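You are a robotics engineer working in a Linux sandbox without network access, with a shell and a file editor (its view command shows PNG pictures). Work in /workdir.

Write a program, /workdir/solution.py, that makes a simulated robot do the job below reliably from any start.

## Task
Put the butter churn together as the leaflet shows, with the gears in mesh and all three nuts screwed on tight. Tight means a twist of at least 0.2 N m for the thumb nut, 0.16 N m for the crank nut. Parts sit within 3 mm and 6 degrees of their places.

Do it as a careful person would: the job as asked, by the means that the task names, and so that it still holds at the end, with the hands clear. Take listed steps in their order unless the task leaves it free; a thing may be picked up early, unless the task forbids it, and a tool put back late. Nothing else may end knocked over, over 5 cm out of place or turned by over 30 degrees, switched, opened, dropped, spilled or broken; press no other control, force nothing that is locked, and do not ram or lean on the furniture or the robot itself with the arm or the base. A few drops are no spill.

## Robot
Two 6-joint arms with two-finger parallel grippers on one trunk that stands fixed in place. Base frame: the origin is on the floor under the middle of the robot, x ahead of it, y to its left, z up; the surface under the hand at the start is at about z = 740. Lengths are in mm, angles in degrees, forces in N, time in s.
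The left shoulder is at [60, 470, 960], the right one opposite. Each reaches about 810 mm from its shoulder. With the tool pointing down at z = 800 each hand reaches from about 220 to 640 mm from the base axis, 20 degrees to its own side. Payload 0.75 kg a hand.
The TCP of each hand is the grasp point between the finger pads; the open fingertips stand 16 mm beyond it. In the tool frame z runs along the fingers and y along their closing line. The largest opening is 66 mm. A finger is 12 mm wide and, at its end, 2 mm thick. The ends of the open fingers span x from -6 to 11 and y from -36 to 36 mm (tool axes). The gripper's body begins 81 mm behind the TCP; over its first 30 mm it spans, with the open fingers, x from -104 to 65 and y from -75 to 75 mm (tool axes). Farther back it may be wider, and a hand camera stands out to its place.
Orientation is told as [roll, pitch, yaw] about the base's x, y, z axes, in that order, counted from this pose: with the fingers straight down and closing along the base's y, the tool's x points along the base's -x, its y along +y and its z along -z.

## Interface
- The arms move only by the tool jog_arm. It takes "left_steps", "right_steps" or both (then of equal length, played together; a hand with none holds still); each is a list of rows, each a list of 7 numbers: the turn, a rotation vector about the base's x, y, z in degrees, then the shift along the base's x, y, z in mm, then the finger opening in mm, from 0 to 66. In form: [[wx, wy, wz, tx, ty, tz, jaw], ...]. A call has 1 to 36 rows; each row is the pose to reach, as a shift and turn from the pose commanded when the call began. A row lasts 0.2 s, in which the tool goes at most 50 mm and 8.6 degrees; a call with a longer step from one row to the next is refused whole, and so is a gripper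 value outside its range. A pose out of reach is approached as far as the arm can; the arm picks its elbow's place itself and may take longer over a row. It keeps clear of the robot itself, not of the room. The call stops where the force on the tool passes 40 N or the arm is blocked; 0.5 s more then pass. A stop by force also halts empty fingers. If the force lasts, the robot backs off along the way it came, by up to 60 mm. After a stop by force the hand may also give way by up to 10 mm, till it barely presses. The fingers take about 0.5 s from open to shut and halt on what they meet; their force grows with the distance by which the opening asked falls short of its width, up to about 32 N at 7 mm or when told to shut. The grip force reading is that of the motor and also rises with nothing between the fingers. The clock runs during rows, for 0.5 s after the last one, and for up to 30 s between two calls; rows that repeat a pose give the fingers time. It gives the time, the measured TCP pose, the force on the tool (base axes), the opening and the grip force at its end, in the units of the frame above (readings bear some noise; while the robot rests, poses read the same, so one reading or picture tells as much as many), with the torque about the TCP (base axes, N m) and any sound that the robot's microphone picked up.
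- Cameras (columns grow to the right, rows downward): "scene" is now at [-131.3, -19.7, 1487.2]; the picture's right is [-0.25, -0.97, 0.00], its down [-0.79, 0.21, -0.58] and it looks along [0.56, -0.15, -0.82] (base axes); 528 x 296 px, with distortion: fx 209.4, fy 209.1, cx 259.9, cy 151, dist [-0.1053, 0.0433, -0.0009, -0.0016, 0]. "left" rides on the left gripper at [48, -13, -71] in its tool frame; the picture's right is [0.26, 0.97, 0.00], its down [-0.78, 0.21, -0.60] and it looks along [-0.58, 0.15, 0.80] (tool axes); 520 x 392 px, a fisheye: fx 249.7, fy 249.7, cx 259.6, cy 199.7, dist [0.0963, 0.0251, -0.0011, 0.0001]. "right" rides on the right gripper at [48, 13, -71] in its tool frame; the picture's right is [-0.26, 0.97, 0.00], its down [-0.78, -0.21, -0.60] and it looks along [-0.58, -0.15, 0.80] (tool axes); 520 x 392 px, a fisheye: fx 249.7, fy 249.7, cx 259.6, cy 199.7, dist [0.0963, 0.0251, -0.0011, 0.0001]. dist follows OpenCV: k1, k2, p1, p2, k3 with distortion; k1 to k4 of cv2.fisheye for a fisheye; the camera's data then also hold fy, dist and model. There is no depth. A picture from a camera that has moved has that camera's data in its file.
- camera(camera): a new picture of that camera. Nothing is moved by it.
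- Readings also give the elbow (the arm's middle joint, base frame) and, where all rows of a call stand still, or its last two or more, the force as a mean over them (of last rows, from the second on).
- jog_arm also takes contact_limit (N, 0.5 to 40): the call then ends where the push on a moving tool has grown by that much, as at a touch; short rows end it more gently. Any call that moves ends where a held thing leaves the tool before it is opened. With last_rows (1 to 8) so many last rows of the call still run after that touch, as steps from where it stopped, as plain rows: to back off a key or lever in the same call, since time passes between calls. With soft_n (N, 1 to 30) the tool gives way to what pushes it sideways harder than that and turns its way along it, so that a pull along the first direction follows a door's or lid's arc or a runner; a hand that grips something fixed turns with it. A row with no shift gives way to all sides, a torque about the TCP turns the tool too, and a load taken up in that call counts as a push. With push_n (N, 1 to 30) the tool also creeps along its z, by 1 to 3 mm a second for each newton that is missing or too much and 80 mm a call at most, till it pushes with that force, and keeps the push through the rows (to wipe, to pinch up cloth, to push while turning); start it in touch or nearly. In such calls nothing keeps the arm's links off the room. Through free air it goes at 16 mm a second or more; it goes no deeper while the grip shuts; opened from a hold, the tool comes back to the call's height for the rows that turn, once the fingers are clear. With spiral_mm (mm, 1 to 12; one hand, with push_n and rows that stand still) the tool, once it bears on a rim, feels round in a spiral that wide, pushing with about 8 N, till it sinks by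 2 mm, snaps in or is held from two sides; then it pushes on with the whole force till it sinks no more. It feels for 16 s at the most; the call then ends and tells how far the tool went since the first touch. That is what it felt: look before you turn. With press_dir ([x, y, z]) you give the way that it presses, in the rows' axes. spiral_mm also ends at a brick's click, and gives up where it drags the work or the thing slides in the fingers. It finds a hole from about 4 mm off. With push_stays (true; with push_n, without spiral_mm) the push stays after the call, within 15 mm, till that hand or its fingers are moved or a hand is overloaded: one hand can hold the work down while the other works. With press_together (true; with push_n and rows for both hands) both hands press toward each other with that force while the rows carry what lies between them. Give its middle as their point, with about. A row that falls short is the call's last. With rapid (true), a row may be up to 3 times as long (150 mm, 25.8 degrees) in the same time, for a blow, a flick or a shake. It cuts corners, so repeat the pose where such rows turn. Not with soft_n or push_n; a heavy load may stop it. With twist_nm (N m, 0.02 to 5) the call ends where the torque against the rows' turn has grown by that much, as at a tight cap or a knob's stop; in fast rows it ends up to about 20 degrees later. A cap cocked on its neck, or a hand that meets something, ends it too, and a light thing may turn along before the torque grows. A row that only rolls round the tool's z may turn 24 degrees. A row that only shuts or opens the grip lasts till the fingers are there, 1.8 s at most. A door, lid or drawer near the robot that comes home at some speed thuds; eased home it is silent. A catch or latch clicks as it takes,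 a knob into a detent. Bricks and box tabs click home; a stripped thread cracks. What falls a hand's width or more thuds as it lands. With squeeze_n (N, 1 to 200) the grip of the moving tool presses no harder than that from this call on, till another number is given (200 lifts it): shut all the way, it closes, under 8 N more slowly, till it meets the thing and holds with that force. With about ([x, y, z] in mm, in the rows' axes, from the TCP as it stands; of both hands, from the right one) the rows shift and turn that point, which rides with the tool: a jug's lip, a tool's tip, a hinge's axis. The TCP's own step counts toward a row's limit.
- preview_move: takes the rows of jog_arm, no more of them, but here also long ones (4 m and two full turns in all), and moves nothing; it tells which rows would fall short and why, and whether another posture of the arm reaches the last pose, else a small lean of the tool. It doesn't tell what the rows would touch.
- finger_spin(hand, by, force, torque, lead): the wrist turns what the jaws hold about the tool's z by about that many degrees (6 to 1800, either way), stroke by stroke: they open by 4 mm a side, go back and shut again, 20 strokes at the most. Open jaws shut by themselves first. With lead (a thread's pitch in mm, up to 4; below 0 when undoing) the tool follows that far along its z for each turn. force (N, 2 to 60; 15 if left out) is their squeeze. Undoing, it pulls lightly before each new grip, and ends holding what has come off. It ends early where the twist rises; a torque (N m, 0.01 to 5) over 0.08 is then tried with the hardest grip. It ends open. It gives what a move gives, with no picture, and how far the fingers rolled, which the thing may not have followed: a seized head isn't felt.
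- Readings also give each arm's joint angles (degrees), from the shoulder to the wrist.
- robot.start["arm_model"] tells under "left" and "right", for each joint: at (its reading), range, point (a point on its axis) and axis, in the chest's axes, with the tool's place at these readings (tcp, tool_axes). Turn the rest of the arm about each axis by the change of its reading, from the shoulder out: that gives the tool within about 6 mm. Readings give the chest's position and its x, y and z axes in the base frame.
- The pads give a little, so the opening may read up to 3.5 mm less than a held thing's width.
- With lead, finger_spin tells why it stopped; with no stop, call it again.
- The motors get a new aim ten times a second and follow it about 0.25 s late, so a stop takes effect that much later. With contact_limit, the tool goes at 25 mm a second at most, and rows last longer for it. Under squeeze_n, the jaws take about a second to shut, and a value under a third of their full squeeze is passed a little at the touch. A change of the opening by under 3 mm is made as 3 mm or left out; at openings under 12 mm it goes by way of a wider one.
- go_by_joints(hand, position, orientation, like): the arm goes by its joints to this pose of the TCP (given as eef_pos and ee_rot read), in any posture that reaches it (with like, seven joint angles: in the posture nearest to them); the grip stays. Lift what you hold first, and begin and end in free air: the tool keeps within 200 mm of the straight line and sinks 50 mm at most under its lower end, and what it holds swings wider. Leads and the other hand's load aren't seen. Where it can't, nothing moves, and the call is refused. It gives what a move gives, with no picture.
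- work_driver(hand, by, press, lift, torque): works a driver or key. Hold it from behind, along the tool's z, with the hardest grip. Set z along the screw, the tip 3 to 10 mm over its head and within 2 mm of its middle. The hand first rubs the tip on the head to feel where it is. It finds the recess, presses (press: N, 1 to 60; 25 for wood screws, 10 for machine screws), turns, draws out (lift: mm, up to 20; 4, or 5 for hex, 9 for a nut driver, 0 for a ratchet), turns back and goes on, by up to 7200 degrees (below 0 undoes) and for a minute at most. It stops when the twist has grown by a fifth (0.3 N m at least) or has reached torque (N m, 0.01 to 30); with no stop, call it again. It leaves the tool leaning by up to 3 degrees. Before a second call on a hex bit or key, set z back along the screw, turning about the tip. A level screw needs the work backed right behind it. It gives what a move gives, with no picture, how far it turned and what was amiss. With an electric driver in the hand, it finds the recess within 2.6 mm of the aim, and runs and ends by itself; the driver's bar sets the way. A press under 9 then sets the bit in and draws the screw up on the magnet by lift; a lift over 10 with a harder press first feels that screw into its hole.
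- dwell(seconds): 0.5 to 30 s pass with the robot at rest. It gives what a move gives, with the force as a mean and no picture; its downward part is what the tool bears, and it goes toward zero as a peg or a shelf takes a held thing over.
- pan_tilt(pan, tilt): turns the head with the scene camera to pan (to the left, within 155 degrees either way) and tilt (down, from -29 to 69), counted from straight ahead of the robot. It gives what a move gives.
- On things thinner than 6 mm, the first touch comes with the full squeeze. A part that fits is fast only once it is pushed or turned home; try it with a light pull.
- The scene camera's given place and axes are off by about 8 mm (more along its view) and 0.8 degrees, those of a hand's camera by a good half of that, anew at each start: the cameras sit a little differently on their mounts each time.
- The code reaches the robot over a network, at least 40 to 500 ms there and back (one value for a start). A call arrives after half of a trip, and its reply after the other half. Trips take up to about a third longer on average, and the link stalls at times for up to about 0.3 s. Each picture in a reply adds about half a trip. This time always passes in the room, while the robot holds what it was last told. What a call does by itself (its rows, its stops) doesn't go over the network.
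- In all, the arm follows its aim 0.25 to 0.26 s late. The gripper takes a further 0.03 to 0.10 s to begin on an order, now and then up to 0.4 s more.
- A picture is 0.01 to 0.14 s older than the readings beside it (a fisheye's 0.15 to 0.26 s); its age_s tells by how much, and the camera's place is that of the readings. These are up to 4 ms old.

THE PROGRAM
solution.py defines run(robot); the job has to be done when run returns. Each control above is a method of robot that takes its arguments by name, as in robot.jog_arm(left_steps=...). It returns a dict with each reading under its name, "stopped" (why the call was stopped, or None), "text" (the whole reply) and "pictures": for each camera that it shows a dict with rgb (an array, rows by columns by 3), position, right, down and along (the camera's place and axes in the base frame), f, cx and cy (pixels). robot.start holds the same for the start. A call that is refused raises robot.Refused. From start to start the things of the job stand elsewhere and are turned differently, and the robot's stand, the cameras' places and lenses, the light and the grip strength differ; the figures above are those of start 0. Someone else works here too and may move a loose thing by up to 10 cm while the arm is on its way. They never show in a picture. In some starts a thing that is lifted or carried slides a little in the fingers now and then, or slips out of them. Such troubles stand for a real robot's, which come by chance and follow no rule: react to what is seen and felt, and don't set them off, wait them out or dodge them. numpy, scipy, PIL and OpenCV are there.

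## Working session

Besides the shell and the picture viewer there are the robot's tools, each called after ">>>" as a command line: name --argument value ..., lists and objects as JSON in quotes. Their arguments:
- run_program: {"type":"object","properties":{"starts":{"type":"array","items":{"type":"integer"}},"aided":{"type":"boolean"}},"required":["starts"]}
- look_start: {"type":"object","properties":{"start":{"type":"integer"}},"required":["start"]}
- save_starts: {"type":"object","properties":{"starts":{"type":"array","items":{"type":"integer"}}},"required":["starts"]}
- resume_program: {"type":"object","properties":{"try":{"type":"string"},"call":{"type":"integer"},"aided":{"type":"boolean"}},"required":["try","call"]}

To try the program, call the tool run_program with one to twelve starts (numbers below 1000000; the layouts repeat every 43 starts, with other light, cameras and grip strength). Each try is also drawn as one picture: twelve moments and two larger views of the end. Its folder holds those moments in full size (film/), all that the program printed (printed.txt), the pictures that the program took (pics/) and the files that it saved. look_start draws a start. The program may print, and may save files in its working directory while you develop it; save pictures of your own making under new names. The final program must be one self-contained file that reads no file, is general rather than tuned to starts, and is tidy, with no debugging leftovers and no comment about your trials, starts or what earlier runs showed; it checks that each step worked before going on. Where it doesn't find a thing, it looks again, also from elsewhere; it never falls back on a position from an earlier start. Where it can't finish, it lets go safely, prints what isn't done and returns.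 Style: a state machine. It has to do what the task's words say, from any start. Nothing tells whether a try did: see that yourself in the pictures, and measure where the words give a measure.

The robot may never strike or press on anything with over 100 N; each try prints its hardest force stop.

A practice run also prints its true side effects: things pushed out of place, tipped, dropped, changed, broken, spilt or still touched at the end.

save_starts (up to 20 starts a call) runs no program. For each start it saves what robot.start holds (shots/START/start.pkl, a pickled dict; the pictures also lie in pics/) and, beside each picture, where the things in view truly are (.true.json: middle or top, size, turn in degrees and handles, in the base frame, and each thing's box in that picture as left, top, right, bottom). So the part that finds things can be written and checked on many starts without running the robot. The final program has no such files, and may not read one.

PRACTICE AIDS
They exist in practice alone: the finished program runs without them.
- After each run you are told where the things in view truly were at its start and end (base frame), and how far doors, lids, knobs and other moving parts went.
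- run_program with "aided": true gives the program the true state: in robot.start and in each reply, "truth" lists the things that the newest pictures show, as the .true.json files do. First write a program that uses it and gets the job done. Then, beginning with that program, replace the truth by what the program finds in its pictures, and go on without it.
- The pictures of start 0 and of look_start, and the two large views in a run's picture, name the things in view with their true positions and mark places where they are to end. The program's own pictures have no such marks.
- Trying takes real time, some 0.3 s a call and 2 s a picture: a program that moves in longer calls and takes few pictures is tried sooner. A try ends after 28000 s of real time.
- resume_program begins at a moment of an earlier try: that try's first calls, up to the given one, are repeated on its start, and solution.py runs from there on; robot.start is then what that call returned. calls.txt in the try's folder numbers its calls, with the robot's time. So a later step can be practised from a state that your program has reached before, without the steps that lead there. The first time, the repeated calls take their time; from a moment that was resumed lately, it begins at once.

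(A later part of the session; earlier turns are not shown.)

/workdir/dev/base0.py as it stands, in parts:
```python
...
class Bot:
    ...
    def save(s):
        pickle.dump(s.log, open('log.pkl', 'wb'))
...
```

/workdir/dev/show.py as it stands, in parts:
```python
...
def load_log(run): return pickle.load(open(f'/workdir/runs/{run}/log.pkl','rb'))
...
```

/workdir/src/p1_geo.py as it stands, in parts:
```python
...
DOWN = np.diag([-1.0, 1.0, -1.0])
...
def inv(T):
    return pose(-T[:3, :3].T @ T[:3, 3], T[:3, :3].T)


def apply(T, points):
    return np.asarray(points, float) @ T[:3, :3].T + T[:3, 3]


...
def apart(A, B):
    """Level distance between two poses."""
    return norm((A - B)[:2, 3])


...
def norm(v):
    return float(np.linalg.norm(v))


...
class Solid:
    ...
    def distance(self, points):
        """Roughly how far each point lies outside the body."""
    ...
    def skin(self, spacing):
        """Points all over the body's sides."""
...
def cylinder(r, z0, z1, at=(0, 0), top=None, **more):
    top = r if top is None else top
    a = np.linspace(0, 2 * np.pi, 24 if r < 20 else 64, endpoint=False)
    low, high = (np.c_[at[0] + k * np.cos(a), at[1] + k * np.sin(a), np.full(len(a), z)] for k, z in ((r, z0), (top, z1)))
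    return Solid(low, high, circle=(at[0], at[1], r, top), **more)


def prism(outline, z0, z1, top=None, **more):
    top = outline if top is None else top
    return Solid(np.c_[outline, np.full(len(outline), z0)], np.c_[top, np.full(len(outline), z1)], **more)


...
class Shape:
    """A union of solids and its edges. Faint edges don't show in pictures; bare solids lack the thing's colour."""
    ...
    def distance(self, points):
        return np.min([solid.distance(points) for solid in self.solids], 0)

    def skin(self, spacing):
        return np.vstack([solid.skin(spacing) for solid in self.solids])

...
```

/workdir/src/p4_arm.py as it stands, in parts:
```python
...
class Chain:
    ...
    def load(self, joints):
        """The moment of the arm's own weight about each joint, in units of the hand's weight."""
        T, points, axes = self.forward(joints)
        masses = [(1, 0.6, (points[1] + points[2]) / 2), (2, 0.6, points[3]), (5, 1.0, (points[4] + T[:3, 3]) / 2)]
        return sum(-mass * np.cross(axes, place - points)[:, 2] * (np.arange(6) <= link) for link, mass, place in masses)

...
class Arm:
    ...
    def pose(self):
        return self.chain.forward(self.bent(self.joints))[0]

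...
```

```bash
cd /workdir; sed -n 38,50p runs/044_start29/out.txt | cut -c1-250; grep -nE "^ ?(5[6-9]|6[0-3])\b" runs/044_start29/calls.txt | cut -c1-260; ls runs/044_start29 runs/044_start29/film; cat dev/show.py | head -30
```

```text
  errors [array([ 0.28, -0.35,  0.17, -0.15,  1.1 , -0.19,  0.67,  0.02]), array([-0.5 , -0.55,  0.67,  0.94,  0.85, -0.97,  0.18,  0.05])] marks [[518.9, -61.2, 0.1], [519.6, -61.4, -0.0]] [7, 7, 3, 2, 2, 1, 3, 2, 18, 1, 5, 2, 2, 2, 3, 3] [([524.0, 
== 98 draw_in  t=199.2 real=555
  grasp left frame at [520. -61. 740.] cost 0.7 lean 32 tip 75 open 46 world 32 j [-20.  48.  39.] room 10.1 stretch 577
  101 see frame 0.83/494/2.15 by [-0.1 -0.6  1.   0.1 -0.2  0.3] err [-3.9 -1.   1. ] 0.2
  103 see frame 0.82/449/2.19 by [-0.   0.   0.1 -0.  -0.2 -0.1] err [-3.9 -1.   1.1] 0.1
  112 settle 8 UNSETTLED [ 0.5 -1.   0.1 -0.2  0.1 -0. ]
  grasp right frame at [519. -62. 741.] cost 1.0 lean 32 tip 75 open 46 world 32 j [-28.  33.  49.] room 30.0 stretch 496
  115 see frame 0.67/522/1.63 by [-0.2 -0.1 -0.8 -0.  -0.2 -0.1] err [-4.1 -1.1  0.4] -0.0
  117 see frame 0.72/456/1.80 by [-0.2 -0.9  1.1 -0.2 -0.1  0. ] err [-4.3 -2.   1.5] 0.0
  125 settle 7  [-0.5 -0.2  0.5 -0.3  0.8  0.3]
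  126 clasp post 12.7 (11.0) force 30.3
  127 clasp post 12.7 (11.0) force 31.5
== 140 locate jar t=259.1 real=585
56:56 124.0 s jog_arm
57:57 125.2 s jog_arm
58:58 126.2 s jog_arm
59:59 127.1 s jog_arm
60:60 128.3 s jog_arm
61:61 129.7 s jog_arm
62:62 130.6 s jog_arm
63:63 131.5 s jog_arm
runs/044_start29:
calls.txt
film
film.png
log.pkl
out.txt
pics
printed.txt
solution.py

runs/044_start29/film:
00_0s.png
01_32s.png
02_75s.png
03_142s.png
04_194s.png
05_287s.png
06_392s.png
07_605s.png
08_711s.png
09_834s.png
10_1033s.png
11_1193s.png
# usage: show.py run cols size [zoom] calls...
from lib import *
import glob
_files={}
def load_pic(run,n,side=None):
    if run not in _files:
        calls=[e['n'] for e in load_log(run)['log'] if e['name']=='camera']
        fs=sorted(glob.glob(f'/workdir/runs/{run}/pics/*.json'),key=lambda f:int(os.path.basename(f).split('_')[0]))
        fs=[f[:-5] for f in fs if not f.endswith('.true.json')]
        _files[run]=dict(zip(calls,fs[-len(calls):]))
    f=_files[run][n]
    d=json.load(open(f+'.json')); d['rgb']=np.array(Image.open(f+'.png').convert('RGB')); return Picture(d)
def load_log(run): return pickle.load(open(f'/workdir/runs/{run}/log.pkl','rb'))
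if __name__=='__main__':
    run,cols,size=sys.argv[1],int(sys.argv[2]),int(sys.argv[3]); L=load_log(run); S={s['n']:s for s in L['shots']}; ims=[]
    args=sys.argv[4:]
    if len(args)==1 and '-' in args[0]:
        a,b=args[0].split('-'); z=''.join(c for c in b if c.isalpha()); b=b.rstrip('zrZ'); args=[f'{n}{z}' for n in S if int(a)<=n<=int(b)]
    for a in args:
        n=int(a.rstrip('zrZ')); s=S[n]; p=load_pic(run,n,s['side']); F=[f for _,_,f in s['fits'] if 'pixels' in f]
        items=[]
        if 'r' not in a:
            for f in F:
                good=(f['strength']>5)&(np.abs(f['offsets'])<.9); items+=[(f['pixels'][good],'magenta'),(f['pixels'][~good],'yellow')]
        if 'z' in a.lower():
            if F and 'z' in a: uv=F[0]['pixels']; m=(uv.min(0)+uv.max(0))/2; h=np.ptp(uv,axis=0).max()/2+15
            else: m=p.project(apply(inv(s['mount']),(0,0,20))); h=100
            im=draw(p,items,int(np.ceil(size/2/h)),(*(m-h),*(m+h))).resize((size,size),Image.LANCZOS)
        else: im=draw(p,items,2).resize((size,size*392//520),Image.LANCZOS)
        ImageDraw.Draw(im).text((3,3),str(n),fill='red'); ims.append(im)
```

```bash
cd /workdir; grep -h "grasp .* frame" runs/044_start*/out.txt runs/036_start*/out.txt | cut -c1-150; grep -l "other arm" runs/*/out.txt
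```

```text
  grasp left frame at [527.  44. 740.] cost 0.7 lean 32 tip 75 open 46 world 32 j [-9. 31. 20.] room 6.8 stretch 503
  grasp right frame at [525.  45. 742.] cost 0.1 lean 32 tip 75 open 46 world 32 j [ 2. 40. -5.] room 30.0 stretch 557
  grasp left frame at [523. -11. 740.] cost 0.8 lean 32 tip 75 open 46 world 32 j [-25.  42.  46.] room 10.0 stretch 545
  grasp right frame at [522. -11. 741.] cost 0.5 lean 32 tip 75 open 46 world 32 j [ 5. 31. -9.] room 30.0 stretch 519
  grasp left frame at [530. -15. 740.] cost 0.7 lean 32 tip 75 open 46 world 32 j [-22.  45.  43.] room 6.8 stretch 557
  grasp right frame at [529. -14. 741.] cost 0.6 lean 32 tip 75 open 46 world 32 j [ 17.  35. -34.] room 30.0 stretch 525
  grasp left frame at [523.  91. 740.] cost 1.2 lean 32 tip 75 open 46 world 32 j [-33.  42.  72.] room 23.4 stretch 497
  grasp right frame at [521.  90. 743.] cost 0.5 lean 35 tip 75 open 46 world 35 j [  4.  44. -12.] room 24.3 stretch 581
  grasp left frame at [526. -65. 740.] cost 1.1 lean 35 tip 75 open 46 world 35 j [-23.  49.  45.] room 11.1 stretch 576
  grasp right frame at [526. -65. 742.] cost 1.0 lean 32 tip 75 open 46 world 32 j [-29.  34.  51.] room 30.0 stretch 499
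  grasp left frame at [520. -14. 740.] cost 0.7 lean 32 tip 75 open 46 world 32 j [-30.  41.  44.] room 10.3 stretch 544
  grasp right frame at [519. -14. 742.] cost 0.6 lean 32 tip 75 open 46 world 32 j [  7.  30. -11.] room 30.0 stretch 515
  grasp left frame at [530. -64. 740.] cost 0.9 lean 35 tip 75 open 46 world 35 j [-18.  51.  38.] room 12.6 stretch 581
  grasp right frame at [528. -64. 742.] cost 0.7 lean 32 tip 75 open 46 world 32 j [ 22.  35. -39.] room 30.0 stretch 496
  grasp left frame at [531.  -9. 740.] cost 0.7 lean 32 tip 75 open 46 world 32 j [-22.  45.  41.] room 10.2 stretch 550
  grasp right frame at [531.  -9. 740.] cost 0.2 lean 32 tip 75 open 46 world 32 j [  4.  35. -11.] room 30.0 stretch 526
  grasp left frame at [522. -66. 740.] cost 1.0 lean 35 tip 75 open 46 world 35 j [-25.  47.  43.] room 10.4 stretch 574
  grasp right frame at [521. -66. 741.] cost 1.0 lean 32 tip 75 open 46 world 32 j [ 31.  40. -60.] room 30.0 stretch 508
  grasp left frame at [519. -62. 740.] cost 0.7 lean 32 tip 75 open 46 world 32 j [-20.  48.  39.] room 10.9 stretch 576
  grasp right frame at [519. -62. 741.] cost 1.0 lean 32 tip 75 open 46 world 32 j [-28.  33.  50.] room 30.0 stretch 496
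  grasp left frame at [520. -61. 740.] cost 0.7 lean 32 tip 75 open 46 world 32 j [-20.  48.  39.] room 10.1 stretch 577
  grasp right frame at [519. -62. 741.] cost 1.0 lean 32 tip 75 open 46 world 32 j [-28.  33.  49.] room 30.0 stretch 496
  grasp left frame at [522.  45. 740.] cost 0.8 lean 32 tip 75 open 46 world 32 j [-23.  34.  44.] room 10.8 stretch 508
  grasp right frame at [521.  45. 742.] cost 0.2 lean 32 tip 75 open 46 world 32 j [  9.  41. -10.] room 30.0 stretch 556
  grasp left frame at [527.  90. 740.] cost 1.0 lean 32 tip 75 open 46 world 32 j [-30.  34.  49.] room 12.7 stretch 487
  grasp right frame at [527.  90. 740.] cost 0.4 lean 35 tip 75 open 46 world 35 j [ 4. 42. -5.] room 30.0 stretch 580
  grasp left frame at [523. -67. 740.] cost 0.2 lean 32 tip 75 open 46 world 32 j [ -1.  44. -11.] room 10.1 stretch 572
  grasp right frame at [523. -68. 741.] cost 0.9 lean 32 tip 75 open 46 world 32 j [-24.  34.  49.] room 30.0 stretch 496
  grasp left frame at [524. -18. 740.] cost 0.2 lean 32 tip 75 open 46 world 32 j [-10.  37.  13.] room 7.7 stretch 542
  grasp right frame at [523. -19. 742.] cost 0.6 lean 32 tip 75 open 46 world 32 j [-9. 32. 18.] room 30.0 stretch 514
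  grasp left frame at [523.  39. 740.] cost 0.7 lean 32 tip 75 open 46 world 32 j [ 25.  35. -43.] room 10.5 stretch 511
  grasp right frame at [521.  37. 741.] cost 0.1 lean 32 tip 75 open 46 world 32 j [ 9. 38. -6.] room 30.0 stretch 549
  grasp left frame at [525.  37. 740.] cost 0.7 lean 32 tip 75 open 46 world 32 j [-15.  31.  20.] room 6.4 stretch 507
  grasp right frame at [524.  38. 742.] cost 0.1 lean 32 tip 75 open 46 world 32 j [ 4. 38. -6.] room 30.0 stretch 551
  grasp left frame at [518.  43. 740.] cost 0.8 lean 32 tip 75 open 46 world 32 j [-25.  34.  45.] room 10.5 stretch 506
  grasp right frame at [517.  42. 740.] cost 0.1 lean 32 tip 75 open 46 world 32 j [10. 38. -7.] room 30.0 stretch 551
  grasp left frame at [516. -60. 740.] cost 0.6 lean 32 tip 75 open 46 world 32 j [-19.  46.  37.] room 10.0 stretch 573
  grasp right frame at [517. -59. 741.] cost 0.8 lean 32 tip 75 open 46 world 32 j [ 29.  33. -38.] room 30.0 stretch 494
  grasp left frame at [531.  46. 740.] cost 0.7 lean 32 tip 75 open 46 world 32 j [ 25.  35. -43.] room 10.5 stretch 512
  grasp right frame at [531.  46. 741.] cost 0.2 lean 32 tip 75 open 46 world 32 j [  3.  45. -12.] room 30.0 stretch 564
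  grasp left frame at [523.  38. 740.] cost 0.8 lean 32 tip 75 open 46 world 32 j [-27.  37.  46.] room 10.4 stretch 513
  grasp right frame at [525.  41. 742.] cost 0.2 lean 32 tip 75 open 46 world 32 j [  4.  37. -11.] room 30.0 stretch 553
runs/012_start0/out.txt
runs/044_start29/out.txt
```

```bash
cd /workdir; cat src/p2_parts.py
```

```text
# ---------------------------------------------------------------- the churn's parts
# Each part has its origin under its bore. The frame's front faces its -x.

TABLE = 740.0
TRAY_FLOOR = 6.0
PLATE = 10.2
POST = np.array([22.1, 64.3])
POST_TOP, STUD_TOP = 133.0, 148.5
BRIDGE = 7.7
PIN = np.array([-42.7, 0.0])
PIN_TOP = 43.9


def frame_shape():
    solids = [prism(rounded(139.7, 176, 20.3) + (0.66, 0), 0, PLATE, smooth=True, tag='plate'),
              cylinder(55, PLATE, 15.6, hole=cylinder(51.1, PLATE, 15.6), tag='ring')]
    for side in (1, -1):
        solids += [cylinder(6.2, PLATE, POST_TOP, POST * (1, side), tag='post'),
                   cylinder(3.9, POST_TOP, STUD_TOP, POST * (1, side), tag='stud')]
    return Shape(solids, 2.0, faint=('ring foot', 'ring hole foot', 'post foot'), bare=('stud',))


def jar_shape():
    return Shape([cylinder(50, 0.5, 100, tag='wall')], 2.5, clear=True, lines=[(50.3, height) for height in (30, 50, 70)])


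def paddle_shape():
    solids = [cylinder(4.85, 0, 119.7, tag='shaft'), prism(square(7), 119.7, 140.3, tag='square'),
              cylinder(7.75, 16.8, 75, tag='wood')]
    for low, high in ((18.4, 41.9), (48.8, 70.3)):
        solids += [prism(bar(-end, end, 3.5), low, high, tag='blade') for end in 33.75 * np.eye(2)]
    return Shape(solids, bare=('shaft', 'square'))


def paddle_end_shape():
    return Shape([prism(square(7), 139.7, 140.3, tag='end')], 0.4)


def stud_end_shape():
    return Shape([cylinder(3.1, 7.5, 7.8, tag='end')], 0.4, faint=('end foot', 'end side'))


def lid_shape():
    return Shape([cylinder(52, 8.6, 11.7, tag='disc'),
                  cylinder(11.9, 11.7, 28.2, hole=cylinder(5.45, 11.7, 28.2), tag='hub')])


def bridge_shape():
    solids = [cylinder(13.1, 0, BRIDGE, hole=cylinder(7.5, 0, BRIDGE), tag='hub'),
              cylinder(10.8, 0, BRIDGE, PIN, tag='boss'), prism(bar((-8, 0), PIN, 17.7), 0, BRIDGE, tag='arm'),
              cylinder(4.0, BRIDGE, 37.2, PIN, tag='pin'), cylinder(3.3, 37.2, PIN_TOP, PIN, tag='thread')]
    for eye in (POST, POST * (1, -1)):
        solids += [cylinder(11.9, 0, BRIDGE, eye, hole=cylinder(5.5, 0, BRIDGE, eye), tag='eye'),
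                   prism(bar(8 * unit(eye), eye - 6 * unit(eye), 15.3), 0, BRIDGE, tag='arm')]
    return Shape(solids, bare=('pin', 'thread'))


def thumb_nut_shape():
    return Shape([cylinder(14.2, 5.4, 14.9, hole=cylinder(4.05, 5.4, 14.9), tag='knurl'),
                  cylinder(7.9, 0, 5.4, hole=cylinder(4.05, 0, 5.4), tag='collar')], 1.0)


def small_gear_shape():
    solids = [cylinder(9.64, 0, 16.8, hole=prism(square(7.2), 0, 16.8), tag='hub')]
    return Shape(solids + [prism(tooth(30 * k, 9.3, 13.85, 2.9, 0.6), 0, 8.9, tag='tooth') for k in range(12)], 1.0)


def large_gear_shape():
    solids = [cylinder(27.95, 0, 8.5, tag='disc'), cylinder(12, 8.5, 20.7, tag='hub'),
              prism(square(14.1), 20.7, 26.4, hole=prism(square(8.8), 20.7, 26.4), tag='square'),
              prism(square(14.1), 26.4, 27.4, top=square(11), hole=prism(square(8.8), 26.4, 27.4), tag='bevel')]
    return Shape(solids + [prism(tooth(6 + 12 * k, 27.75, 31.9, 3.0, 0.6), 0, 8.5, tag='tooth') for k in range(30)])


def crank_shape():
    knob, weight = (46.1, 0), (-35.1, 0)
    return Shape([cylinder(15, 0, 5.5, hole=prism(square(14.9), 0, 5.5), tag='eye'),
                  prism(bar((9, 0), knob, 12.4), 0, 5.5, tag='arm'), prism(bar((-9, 0), weight, 12.4), 0, 5.5, tag='arm'),
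                  cylinder(8.7, 5.5, 31.6, knob, top=9.2, tag='knob'), cylinder(13.8, 0, 11.6, weight, tag='weight'),
                  cylinder(13.8, 11.6, 13.6, weight, top=12.4, tag='cap')], bare=('eye', 'arm', 'weight', 'cap'))


def crank_nut_shape():
    return Shape([cylinder(13.1, 5, 14.3, tag='knurl'), cylinder(13.1, 14.3, 16.5, top=9, tag='dome'),
                  cylinder(8.4, 0, 5, hole=cylinder(3.4, 0, 5), tag='collar')], 1.0)


def tray_shape(length, width, height):
    """A tray's rim."""
    hollow = prism(rounded(length - 8, width - 8, 14), -50, height + 50, smooth=True)
    return Shape([prism(rounded(length, width, 18), 0, height, hole=hollow, smooth=True, tag='rim')], 3.0,
                 faint=('rim foot', 'rim side'))


@functools.lru_cache(None)
def finger_shape(opening):
    """Both fingers in the tool's axes."""
    solids = []
    for side in (1, -1):
        def section(x0, x1, inner, outer):
            y0, y1 = sorted((side * (opening / 2 + inner), side * (opening / 2 + outer)))
            return np.array([[x1, y1], [x0, y1], [x0, y0], [x1, y0]])
        middle = section(-21.1, 19.1, 5.42, 25.75)
        solids += [prism(middle, -38, 16.2, top=section(-1.44, 8.48, 0.05, 1.76), smooth=True, tag='wedge'),
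                   prism(section(-27.35, 26, 7.2, 34), -55, -38, top=middle, smooth=True, tag='root'),
                   prism(section(-36, 0, 6, 34), -81, -55, top=section(-27.35, 0, 7.2, 34), smooth=True, tag='root')]
    return Shape(solids, 1.0, faint=('wedge foot', 'root foot', 'root top', 'root side'))


@functools.lru_cache(None)
def hand_skin(opening):
    """Points all over the hand in the tool's axes, and the gap that each should keep from other things."""
    body = np.array([[65.0, 75], [-104, 75], [-104, -75], [65, -75]])
    points = np.vstack([finger_shape(opening).skin(7), cylinder(17, -81, -60, (48, 0)).skin(15),
                        cylinder(45, -230, -111).skin(25)] + [prism(k * body, -111, -81).skin(20) for k in (1, 0.75, 0.5)])
    return points, np.clip(1.5 + 0.12 * (16 - points[:, 2]), 1.5, 11)


def green(r, g, b):
    return ((g - np.maximum(r, b)) / (g + 10) - 0.04) / 0.1


def red(r, g, b):
    return ((r - np.maximum(g, b)) / (r + 10) - 0.25) / 0.2


def brass(r, g, b):
    return ((np.minimum(r, g) - b) / (g + 10) - 0.2) / 0.2


def wood(r, g, b):
    return ((r - b) / (r + 10) - 0.15) / 0.15


def white(r, g, b):
    return (r / (b + 10) - 0.76) / 0.12


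def grey(r, g, b):
    return np.minimum(1.6 - green(r, g, b), (np.minimum(r, b) - 35) / 25)


def black(r, g, b):
    most, least = np.maximum(np.maximum(r, g), b), np.minimum(np.minimum(r, g), b)
    return np.minimum((140 - most) / 50, (0.4 - (most - least) / (most + 20)) / 0.15)


def stack(*steps):
    """A plain stand-in for a round part, from the radius and top of each step."""
    feet = [0] + [top for _, top in steps]
    return Shape([cylinder(radius, foot, top, tag='step') for (radius, top), foot in zip(steps, feet)])


def askew(T):
    return 6 < tilt_of(T) <= 160


def fallen(T):
    return tilt_of(T) > 42


def headlong(T):
    return tilt_of(T) > 160


class Thing:
    """Something on the table, how to tell it in a picture, and what is known of its place.

    least is the share of its edges that a picture must match where it is expected, and telling the score
    that it needs elsewhere; yaws are those to try in a search; twins are turns after which it looks nearly
    the same; rests are the tilts at which it can lie once it has toppled. Besides its pose it has a 'local' one in the frame
    while it is on the churn, and a 'held' one in the tool while it is carried.
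    """

    def __init__(self, name, shape, colour, least, telling, yaws=(0,), rough=None, twins=(), rests=()):
        self.name, self.shape, self.colour, self.least, self.telling = name, shape, colour, least, telling
        self.yaws, self.rough, self.twins, self.rests = yaws, rough or shape, twins, rests
        self.round, self.squat = len(yaws) == 1 and not twins, 180 in rests
        self.pose, self.sure, self.misses = None, False, []
        self.local, self.held, self.place = None, None, np.zeros(3)

    def ground(self, T):
        """The point under its widest part, level with its lowest."""
        return np.r_[apply(T, (0, 0, self.shape.waist))[:2], apply(T, self.shape.points)[:, 2].min()]

    def lying(self, tilt, yaw):
        """Its pose when it has toppled onto the origin."""
        T = upright(0, 0, 0, yaw) @ pose(axes=turn((0, tilt, 0))) @ upright(0, 0, 0, 45)
        return shifted(T, -self.ground(T))

    def swapped(self, T):
        """The pose with the ends swapped that looks most like this one."""
        U = pose(axes=turn(180 * (UP if abs(T[2, 2]) < 0.8 else T[:3, 1]))) @ T
        return shifted(U, self.ground(T) - self.ground(U))

    def missed_at(self, T):
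        """The tool's poses in the grasps that failed while it seemed to lie like this."""
        return [tool for U, tool in self.misses if apart(T, U) < 20 and fallen(T) == fallen(U)]


# The fingertips close 'at' this place, 'tip' mm high where the part is 'top' mm high, and then read 'width'.
# 'yaws' is None where any will do; 'pinch' is the point of the tool that meets the part.
Grip = namedtuple('Grip', 'at tip top opening width lean yaws pinch', defaults=(0, None, (3, 0, 9)))
# A part meets what it goes 'on' at 'entry' mm above its place, and fits every 'period' degrees.
# The hand steers by the 'guide'. A part with a 'door' comes in from that side instead of from above.
Seat = namedtuple('Seat', 'entry on guide period door', defaults=('frame', 'frame', None, None))
# A nut runs down in about 'turn' degrees, and is then tightened to 'twist'; 'needed' is the least that will do.
Thread = namedtuple('Thread', 'turn twist needed')
PITCH = 1.25


class Part(Thing):
    """A thing that goes to a place in the frame, with the hand that puts it there."""

    def __init__(self, *looks, side, grip, place, seat, thread=None, **more):
        super().__init__(*looks, **more)
        self.side, self.grip, self.place, self.seat, self.thread = side, grip, np.array(place, float), seat, thread
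        self.grasped, self.score, self.turned, self.done = None, 0.0, 0.0, False
        self.skin = self.rough.skin(12)

    @property
    def leeway(self):
        """How far it can still slide down in the fingers."""
        pinched = apply(inv(self.grasped), self.grip.pinch)[2]
        return max(self.grip.top - pinched + 7, 1.0)

    @property
    def still_to_go(self):
        """How far a nut has yet to go down its thread."""
        return PITCH * max(self.thread.turn - self.turned, 0) / 360

    @property
    def best_grip(self):
        """The grip for the way that it lies: a squat part that has toppled is taken by its widest step."""
        if not (self.squat and fallen(self.pose)):
            return self.grip
        return self.grip._replace(tip=self.shape.waist - 5.5, top=0, opening=44, width=2 * self.shape.radius - 2)

    def could_rest(self, T):
        """Whether it can stay so: on its foot, leaning on something, on its side or on its head."""
        stable = not fallen(T) or any(abs(tilt_of(T) - rest) < 14 for rest in self.rests)
        return stable and apply(T, self.skin)[:, 2].min() > TABLE - 9

    def could_hang(self, held):
        """Whether it can have slid to this pose in the tool without falling out."""
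        slide = apply(inv(held), self.grip.pinch) - apply(inv(self.grasped), self.grip.pinch)
        return norm(slide[:2]) < 7 and -7 < slide[2] < self.leeway + 2


def churn_parts():
    """The parts in the leaflet's order."""
    top, on_axis = POST_TOP + BRIDGE, (0, 0, 9)
    crank_yaws = [side + skew for side in (0, 180) for skew in (0, 15, -15, 30, -30)]
    thumb_nuts = [
        Part(name, thumb_nut_shape(), brass, 0.55, 1.9, rough=stack((14.2, 14.9)), rests=(90, 180),
             side='right', grip=Grip((0, 0), 4.5, 15, 44, 26.5, pinch=on_axis),
             place=(POST[0], side * POST[1], top), seat=Seat(7.4, 'bridge', 'bridge'), thread=Thread(2035, 0.3, 0.2))
        for name, side in (('first thumb nut', -1), ('second thumb nut', 1))]
    return [
        Part('jar', jar_shape(), None, 0.42, 0.95,
             side='left', grip=Grip((0, -48.6), 71, 100, 26, 4.0, 20),
             place=(0, 0, 11.5), seat=Seat(5.0, door=(100, 0, 40))),
        Part('paddle', paddle_shape(), wood, 0.42, 1.15, range(0, 90, 15), rests=(105,),
             side='left', grip=Grip((0, 0), 103, 141, 36, 8.6, 20),
             place=(0, 0, 18), seat=Seat(10.0, 'jar')),
        Part('lid', lid_shape(), None, 0.55, 1.25,
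             side='left', grip=Grip((0, 0), 15, 27, 44, 22.6, 10),
             place=(0, 0, 106), seat=Seat(51.0, 'paddle')),
        Part('bridge', bridge_shape(), green, 0.5, 1.4, range(0, 360, 10),
             side='right', grip=Grip((-24, 0), 0.6, 8, 36, 17.5, 10, (0, 180)),
             place=(0, 0, POST_TOP), seat=Seat(15.5, period=360)),
        *thumb_nuts,
        Part('small gear', small_gear_shape(), brass, 0.45, 0.82, rough=stack((12.5, 8.9), (9.6, 16.8)), twins=(30, 60),
             rests=(90, 118, 180), side='right', grip=Grip((0, 0), 11.3, 17, 36, 17.9),
             place=(0, 0, top), seat=Seat(18.3, 'paddle', 'bridge', 90)),
        Part('large gear', large_gear_shape(), red, 0.42, 0.85, rough=stack((30.5, 8.5), (12, 20.7), (8, 27.4)),
             twins=range(12, 180, 12), side='right', grip=Grip((0, 0), 11.8, 21, 40, 23.4),
             place=(*PIN, top), seat=Seat(36.2, 'bridge', 'bridge', 12)),
        Part('crank', crank_shape(), wood, 0.4, 1.15, range(0, 360, 10),
             side='right', grip=Grip((0, 0), 0.7, 6, 46, 28.9, 0, crank_yaws),
             place=(*PIN, top + 21), seat=Seat(6.7, 'large gear', 'large gear', 90)),
        Part('crank nut', crank_nut_shape(), black, 0.55, 2.0, rests=(90, 47, 180),
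             side='right', grip=Grip((0, 0), 7.5, 15, 40, 24.7, pinch=on_axis),
             place=(*PIN, POST_TOP + 37.2), seat=Seat(6.9, 'large gear', 'large gear'), thread=Thread(1920, 0.26, 0.16))]
```

```bash
cd /workdir/dev; cat hooks.py | head -70; cat t_job.py; python3 - <<'EOF'
import pickle
L=pickle.load(open('../runs/044_start29/log.pkl','rb'))
print(L.keys())
for e in L['log']:
    if 58<=e['n']<=63 or 125<=e['n']<=130:
        r=e.get('reply',e)
        print(e['n'],e['name'],{k:r[k] for k in r if 'ft_force' in k or 'eef' in k or 'ee_rot' in k})
EOF
```

```text
# ---------------------------------------------------------------- dev hooks
import pickle, time, traceback, base64, zlib, os
np.set_printoptions(suppress=True, linewidth=200, precision=2)
class Tap:
    """logs every call"""
    def __init__(s, robot, n=0):
        s.r = robot; s.start = robot.start; s.n = n; s.log = []; s.Refused = robot.Refused; s.truth = robot.start.get('truth'); s.time = robot.start.get('time_s')
    def __getattr__(s, name):
        if name.startswith('__') or name == 'r': raise AttributeError(name)
        def call(**kw):
            s.n += 1
            rep = getattr(s.r, name)(**kw)
            s.log.append(dict(n=s.n, name=name, kw=kw, rep={k: v for k, v in rep.items() if k != 'pictures'}))
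            if rep.get('truth'): s.truth = rep['truth']
            s.time = rep.get('time_s', s.time)
            return rep
        return call
    def __getstate__(s): return dict(n=s.n)
    def __setstate__(s, d): s.__dict__.update(d)
TRUE = {'frame': ('churn frame', (0.66, 0), 90), 'bridge': ('churn bridge', (-10, 0), 90), 'large gear': ('large gear', (0, 0), 90), 'small gear': ('small gear', (0, 0), 90),
        'first thumb nut': ('thumb nut', (0, 0), 0), 'second thumb nut': ('thumb nut', (0, 0), 0), 'crank nut': ('crank nut', (0, 0), 0), 'crank': ('crank', (3, 0), 0),
        'lid': ('churn lid', (0, 0), 0), 'jar': ('churn jar', (0, 0), 0), 'paddle': ('churn paddle', (0, 0), 0)}
def true_items(truth, name):
    return [t for t in (truth or []) if t['name'] == TRUE[name][0]]
def true_pose(truth, name, near=None):
    L = true_items(truth, name)
    if not L: return None
    t = L[-1] if name.startswith('second') else L[0]
    if near is not None: t = min(L, key=lambda t: norm(np.array(t['centre']) - near))
    _, c, dy = TRUE[name]
    return upright(t['centre'][0], t['centre'][1], t['foot_top_z'][0], t['yaw'] + dy) @ pose((-c[0], -c[1], 0))
def brief(T): return f'({T[0,3]:.1f},{T[1,3]:.1f},{T[2,3]:.1f} yaw {yaw_of(T):.1f} tilt {tilt_of(T):.1f})'
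def told(truth, name): return [(t['centre'][:2], t['foot_top_z'], t['yaw'], t['tilt']) for t in true_items(truth, name)]
def extra(r): return [l for l in r['text'].split('\n') if not l.startswith(('left_', 'right_', 'chest', 'head', 'time', 'left joints', 'right joints', 'stops so far'))]
from t_lie import *
exec(open('hooks2.py').read().split('def patch')[0]) if 'def load_state' not in open('hooks.py').read() else None
class FakeRobot:
    Refused=RuntimeError
    def __init__(s,L): s.start=L['start']
def load_job(run,n,state=None):
    L=load_log(run); st=[x for x in L['states'] if x[0]<=n and (state is None or x[1]==state)][-1]
    job=Job(FakeRobot(L)); load_state(job,st[3]); return job,L
dict_keys(['log', 'shots', 'states', 'start'])
58 jog_arm {}
59 jog_arm {}
60 jog_arm {}
61 jog_arm {}
62 jog_arm {}
63 jog_arm {}
125 jog_arm {}
126 jog_arm {}
127 jog_arm {}
128 jog_arm {}
129 jog_arm {}
130 jog_arm {}
```

```bash
cd /workdir/dev; cat > t_hh.py <<'EOF'
# clearance between the two hands in all logged calls
from t_job import *
import sys,glob
from scipy.spatial import cKDTree
def T_of(r,s):
    return pose(r[s+'_eef_pos'],Rotation.from_euler('xyz',r[s+'_ee_rot'],degrees=True).as_matrix()@DOWN)
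body=np.array([[65.0, 75], [-104, 75], [-104, -75], [65, -75]])
B=Shape([prism(body,-111,-81),cylinder(45,-230,-111),cylinder(17,-81,-60,(48,0))],4.0)
P=B.skin(8)
for run in sys.argv[1:]:
  for d in sorted(glob.glob(f'../runs/{run}_start*')):
    L=load_log(os.path.basename(d)); out=[]
    for e in L['log']:
        r=e['rep']
        if e['name']!='jog_arm' or 'left_eef_pos' not in r: continue
        A,C=T_of(r,'left'),T_of(r,'right')
        if apart(A,C)>260: continue
        U=inv(A)@C
        out.append((min(B.distance(apply(U,P)).min(),B.distance(apply(inv(U),P)).min()),e['n'],norm(r['left_ft_force']),norm(r['right_ft_force'])))
    if out:
        m=min(out); print(os.path.basename(d),'min %.0f at %d'%m[:2],'first %.0f last %.0f'%(out[0][0],out[-1][0]),'maxF %.0f %.0f'%(max(o[2] for o in out),max(o[3] for o in out)))
EOF
python3 t_hh.py 044 036
python3 - <<'EOF'
import pickle
L=pickle.load(open('/workdir/runs/044_start29/log.pkl','rb'))
for e in L['log']:
    if 52<=e['n']<=63 or 122<=e['n']<=134:
        r=e['rep']
        if 'left_ft_force' in r: print(e['n'],e['name'],[r[k] for k in r if 'ft_force' in k or 'eef' in k or 'ee_rot' in k])
EOF
```

```text
044_start20 min -15 at 85 first 31 last 15 maxF 15 16
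044_start21 min -15 at 70 first 29 last -8 maxF 16 16
044_start22 min -9 at 63 first 33 last 15 maxF 18 15
044_start23 min -12 at 118 first 34 last 3 maxF 16 18
044_start24 min -15 at 78 first 32 last -6 maxF 18 22
044_start25 min -15 at 68 first 21 last -12 maxF 16 15
044_start26 min -2 at 62 first 44 last 17 maxF 20 14
044_start27 min -15 at 56 first 32 last 6 maxF 15 17
044_start28 min -5 at 80 first 30 last 22 maxF 20 15
044_start29 min -15 at 120 first 28 last -14 maxF 18 16
036_start45 min -12 at 89 first 38 last 5 maxF 16 15
036_start46 min -9 at 61 first 41 last 8 maxF 16 18
036_start58 min -15 at 58 first 12 last 4 maxF 18 14
036_start59 min -15 at 86 first 26 last -5 maxF 18 15
036_start60 min -9 at 69 first 36 last 26 maxF 14 17
036_start61 min -15 at 68 first 30 last -7 maxF 15 18
036_start62 min -14 at 70 first 36 last 8 maxF 16 17
036_start86 min -14 at 72 first 35 last 7 maxF 19 15
036_start87 min -15 at 76 first 14 last 14 maxF 15 18
036_start91 min -15 at 72 first 35 last -5 maxF 16 16
52 jog_arm [[541.4, 2.2, 834.8], [-1.1, -32.3, -18.0], [-7.6, 6.0, 0.6], [503.8, -124.9, 895.8], [1.1, -33.5, 11.5], [-6.3, -6.6, 1.6]]
54 jog_arm [[541.5, 2.2, 834.9], [-1.2, -32.3, -18.0], [-5.8, 7.5, 0.6], [525.8, -120.5, 856.8], [1.3, -33.1, 11.2], [-7.1, -6.5, 1.7]]
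56 jog_arm [[542.4, 3.6, 834.8], [-1.1, -32.3, -17.9], [-8.0, 8.5, 0.7], [537.8, -119.6, 840.2], [-0.1, -33.4, 11.9], [-7.1, -5.9, 2.9]]
57 jog_arm [[542.7, 4.0, 834.8], [-1.0, -32.2, -17.9], [-6.3, 7.4, 0.6], [540.6, -120.4, 834.9], [-1.3, -33.8, 13.5], [-3.5, -3.4, 2.6]]
58 jog_arm [[542.7, 4.0, 834.9], [-1.0, -32.3, -17.9], [-6.1, 7.1, 0.8], [539.4, -119.6, 834.3], [0.4, -33.5, 10.9], [-0.3, -1.1, 0.0]]
59 jog_arm [[542.7, 3.9, 834.9], [-1.0, -32.3, -17.9], [-6.1, 7.3, 1.0], [539.5, -120.6, 834.2], [-0.4, -33.5, 11.8], [0.5, -0.2, -2.0]]
60 jog_arm [[543.3, 4.0, 835.1], [-1.0, -32.3, -17.9], [-4.8, 6.8, 0.1], [539.4, -119.3, 834.5], [0.4, -33.5, 11.2], [-0.8, 0.2, -1.8]]
61 jog_arm [[542.7, 2.7, 835.1], [-1.2, -32.5, -17.7], [4.9, -4.5, 2.3], [540.5, -121.2, 834.8], [0.4, -33.5, 11.0], [2.2, 1.8, -1.6]]
62 jog_arm [[543.3, 2.0, 835.3], [-1.7, -32.6, -17.4], [-1.0, 3.9, -1.9], [540.9, -119.6, 835.0], [1.2, -33.7, 10.4], [1.1, -2.6, 0.6]]
63 jog_arm [[543.3, 2.1, 835.3], [-1.7, -32.5, -17.5], [-8.4, 11.4, -3.4], [540.9, -119.5, 835.0], [1.2, -33.7, 10.4], [-0.9, -3.2, -0.9]]
122 jog_arm [[543.9, 2.8, 835.8], [-0.6, -33.1, -18.5], [-3.2, 4.8, 0.5], [540.3, -120.1, 834.1], [0.1, -33.7, 11.6], [5.4, 3.7, -4.1]]
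123 jog_arm [[543.9, 2.8, 835.8], [-0.6, -33.1, -18.5], [-3.3, 3.7, 0.1], [538.7, -119.9, 833.4], [0.7, -33.3, 11.0], [3.1, 3.7, -4.6]]
124 jog_arm [[543.9, 2.7, 835.9], [-0.6, -33.1, -18.4], [-3.3, 3.6, 0.3], [538.7, -120.7, 833.8], [0.3, -33.3, 11.3], [0.7, 0.6, -4.9]]
125 jog_arm [[544.0, 2.8, 835.9], [-0.6, -33.1, -18.4], [-3.1, 4.3, 0.9], [540.6, -119.6, 834.9], [0.4, -33.9, 11.5], [0.6, 0.7, 0.4]]
126 jog_arm [[543.1, 2.3, 835.8], [-0.9, -33.0, -18.2], [-5.6, 5.8, 0.4], [541.4, -120.9, 834.9], [0.3, -33.9, 11.4], [-0.1, -0.2, 0.1]]
127 jog_arm [[543.2, 1.9, 835.8], [-1.2, -32.9, -18.1], [-6.6, 8.4, -0.6], [541.4, -119.7, 835.1], [0.8, -34.0, 11.2], [-0.6, -3.0, -0.6]]
128 jog_arm [[485.8, 2.5, 835.5], [-1.5, -33.4, -18.2], [11.6, -13.1, -2.2], [482.8, -118.5, 834.8], [1.1, -34.2, 11.1], [12.9, 9.4, -0.2]]
129 jog_arm [[429.9, 2.8, 835.1], [-1.6, -33.5, -18.3], [10.4, -13.7, 0.3], [425.7, -117.6, 834.4], [1.2, -34.0, 11.1], [11.6, 10.8, 0.2]]
130 jog_arm [[374.0, 3.1, 834.6], [-1.6, -33.2, -17.8], [8.4, -9.4, -0.2], [370.1, -117.1, 833.8], [1.2, -33.8, 11.1], [7.4, 6.5, 0.8]]
131 jog_arm [[318.5, 1.9, 833.7], [-1.4, -32.9, -18.2], [7.9, -10.6, 0.1], [314.3, -118.9, 833.3], [1.3, -33.6, 10.7], [9.2, 9.0, -0.7]]
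132 jog_arm [[315.1, 8.6, 833.7], [-1.6, -32.4, -17.8], [7.9, -9.8, -0.4], [312.3, -112.7, 833.4], [1.3, -33.5, 11.0], [-1.7, -11.6, 3.3]]
133 jog_arm [[315.2, 8.8, 833.6], [-1.6, -32.4, -17.8], [-0.4, 0.9, 1.4], [312.4, -112.7, 833.3], [1.2, -33.5, 10.9], [-1.6, -7.8, 2.8]]
134 jog_arm [[315.2, 8.8, 833.6], [-1.6, -32.4, -17.8], [0.7, 0.2, -0.6], [312.3, -112.8, 833.3], [1.2, -33.5, 10.9], [-1.0, -1.2, -1.0]]
```

```bash
cd /workdir; for d in runs/044_start*; do a=$(grep -m1 "draw_in" $d/out.txt | sed 's/.*t=\([0-9]*\).*/\1/'); b=$(grep -A14 -m1 "draw_in" $d/out.txt | grep -m1 locate | sed 's/.*t=\([0-9]*\).*/\1/'); echo $d $a $b $(ls $d/film | tr '\n' ' ' | cut -c1-70); done; grep -B3 -A3 "other arm" runs/012_start0/out.txt | cut -c1-250 | head -20; python3 -c "
from PIL import Image
print(Image.open('runs/044_start29/film/03_142s.png').size)"
```

```text
runs/044_start20 155 221 00_0s.png 01_35s.png 02_83s.png 03_161s.png 04_222s.png 05_299s.png 06
runs/044_start21 90 180 00_0s.png 01_37s.png 02_83s.png 03_153s.png 04_212s.png 05_289s.png 06
runs/044_start22 76 158 00_0s.png 01_32s.png 02_76s.png 03_141s.png 04_186s.png 05_252s.png 06
runs/044_start23 208 266 00_0s.png 01_38s.png 02_68s.png 03_136s.png 04_229s.png 05_311s.png 06
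runs/044_start24 172 239 00_0s.png 01_39s.png 02_87s.png 03_168s.png 04_237s.png 05_326s.png 06
runs/044_start25 78 160 00_0s.png 01_33s.png 02_79s.png 03_147s.png 04_201s.png 05_272s.png 06
runs/044_start26 80 168 00_0s.png 01_34s.png 02_80s.png 03_148s.png 04_197s.png 05_267s.png 06
runs/044_start27 79 159 00_0s.png 01_34s.png 02_79s.png 03_147s.png 04_200s.png 05_306s.png 06
runs/044_start28 144 224 00_0s.png 01_32s.png 02_65s.png 03_132s.png 04_216s.png 05_279s.png 06
runs/044_start29 75 00_0s.png 01_32s.png 02_75s.png 03_142s.png 04_194s.png 05_287s.png 06
                                        ~~~~~~~~~~^^^^^^^^^^^^^^^^^^^^^^^^^^^^^^^^^^^^^^^^
  File "solution.py", line 763, in travel
    raise Trouble(f'the {self.side} arm was stopped: {reply["stopped"]}')
<run_path>.Trouble: the right arm was stopped: stopped in row 13 (right hand): the force on the tool passed its limit at 42 N (the readings are from after the stop) (hand on the other arm); the commanded pose is now the measured one
(640, 400)
```

```bash
cd /workdir; rm -f pics/m.png; python3 - <<'EOF'
from PIL import Image
fs=['runs/044_start21/film/03_153s.png','runs/044_start25/film/03_147s.png','runs/044_start27/film/03_147s.png','runs/044_start28/film/04_216s.png']
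M=Image.new('RGB',(1280,800))
for k,f in enumerate(fs): M.paste(Image.open(f),(640*(k%2),400*(k//2)))
M.save('pics/m.png')
EOF
```

```text
(no output)
```

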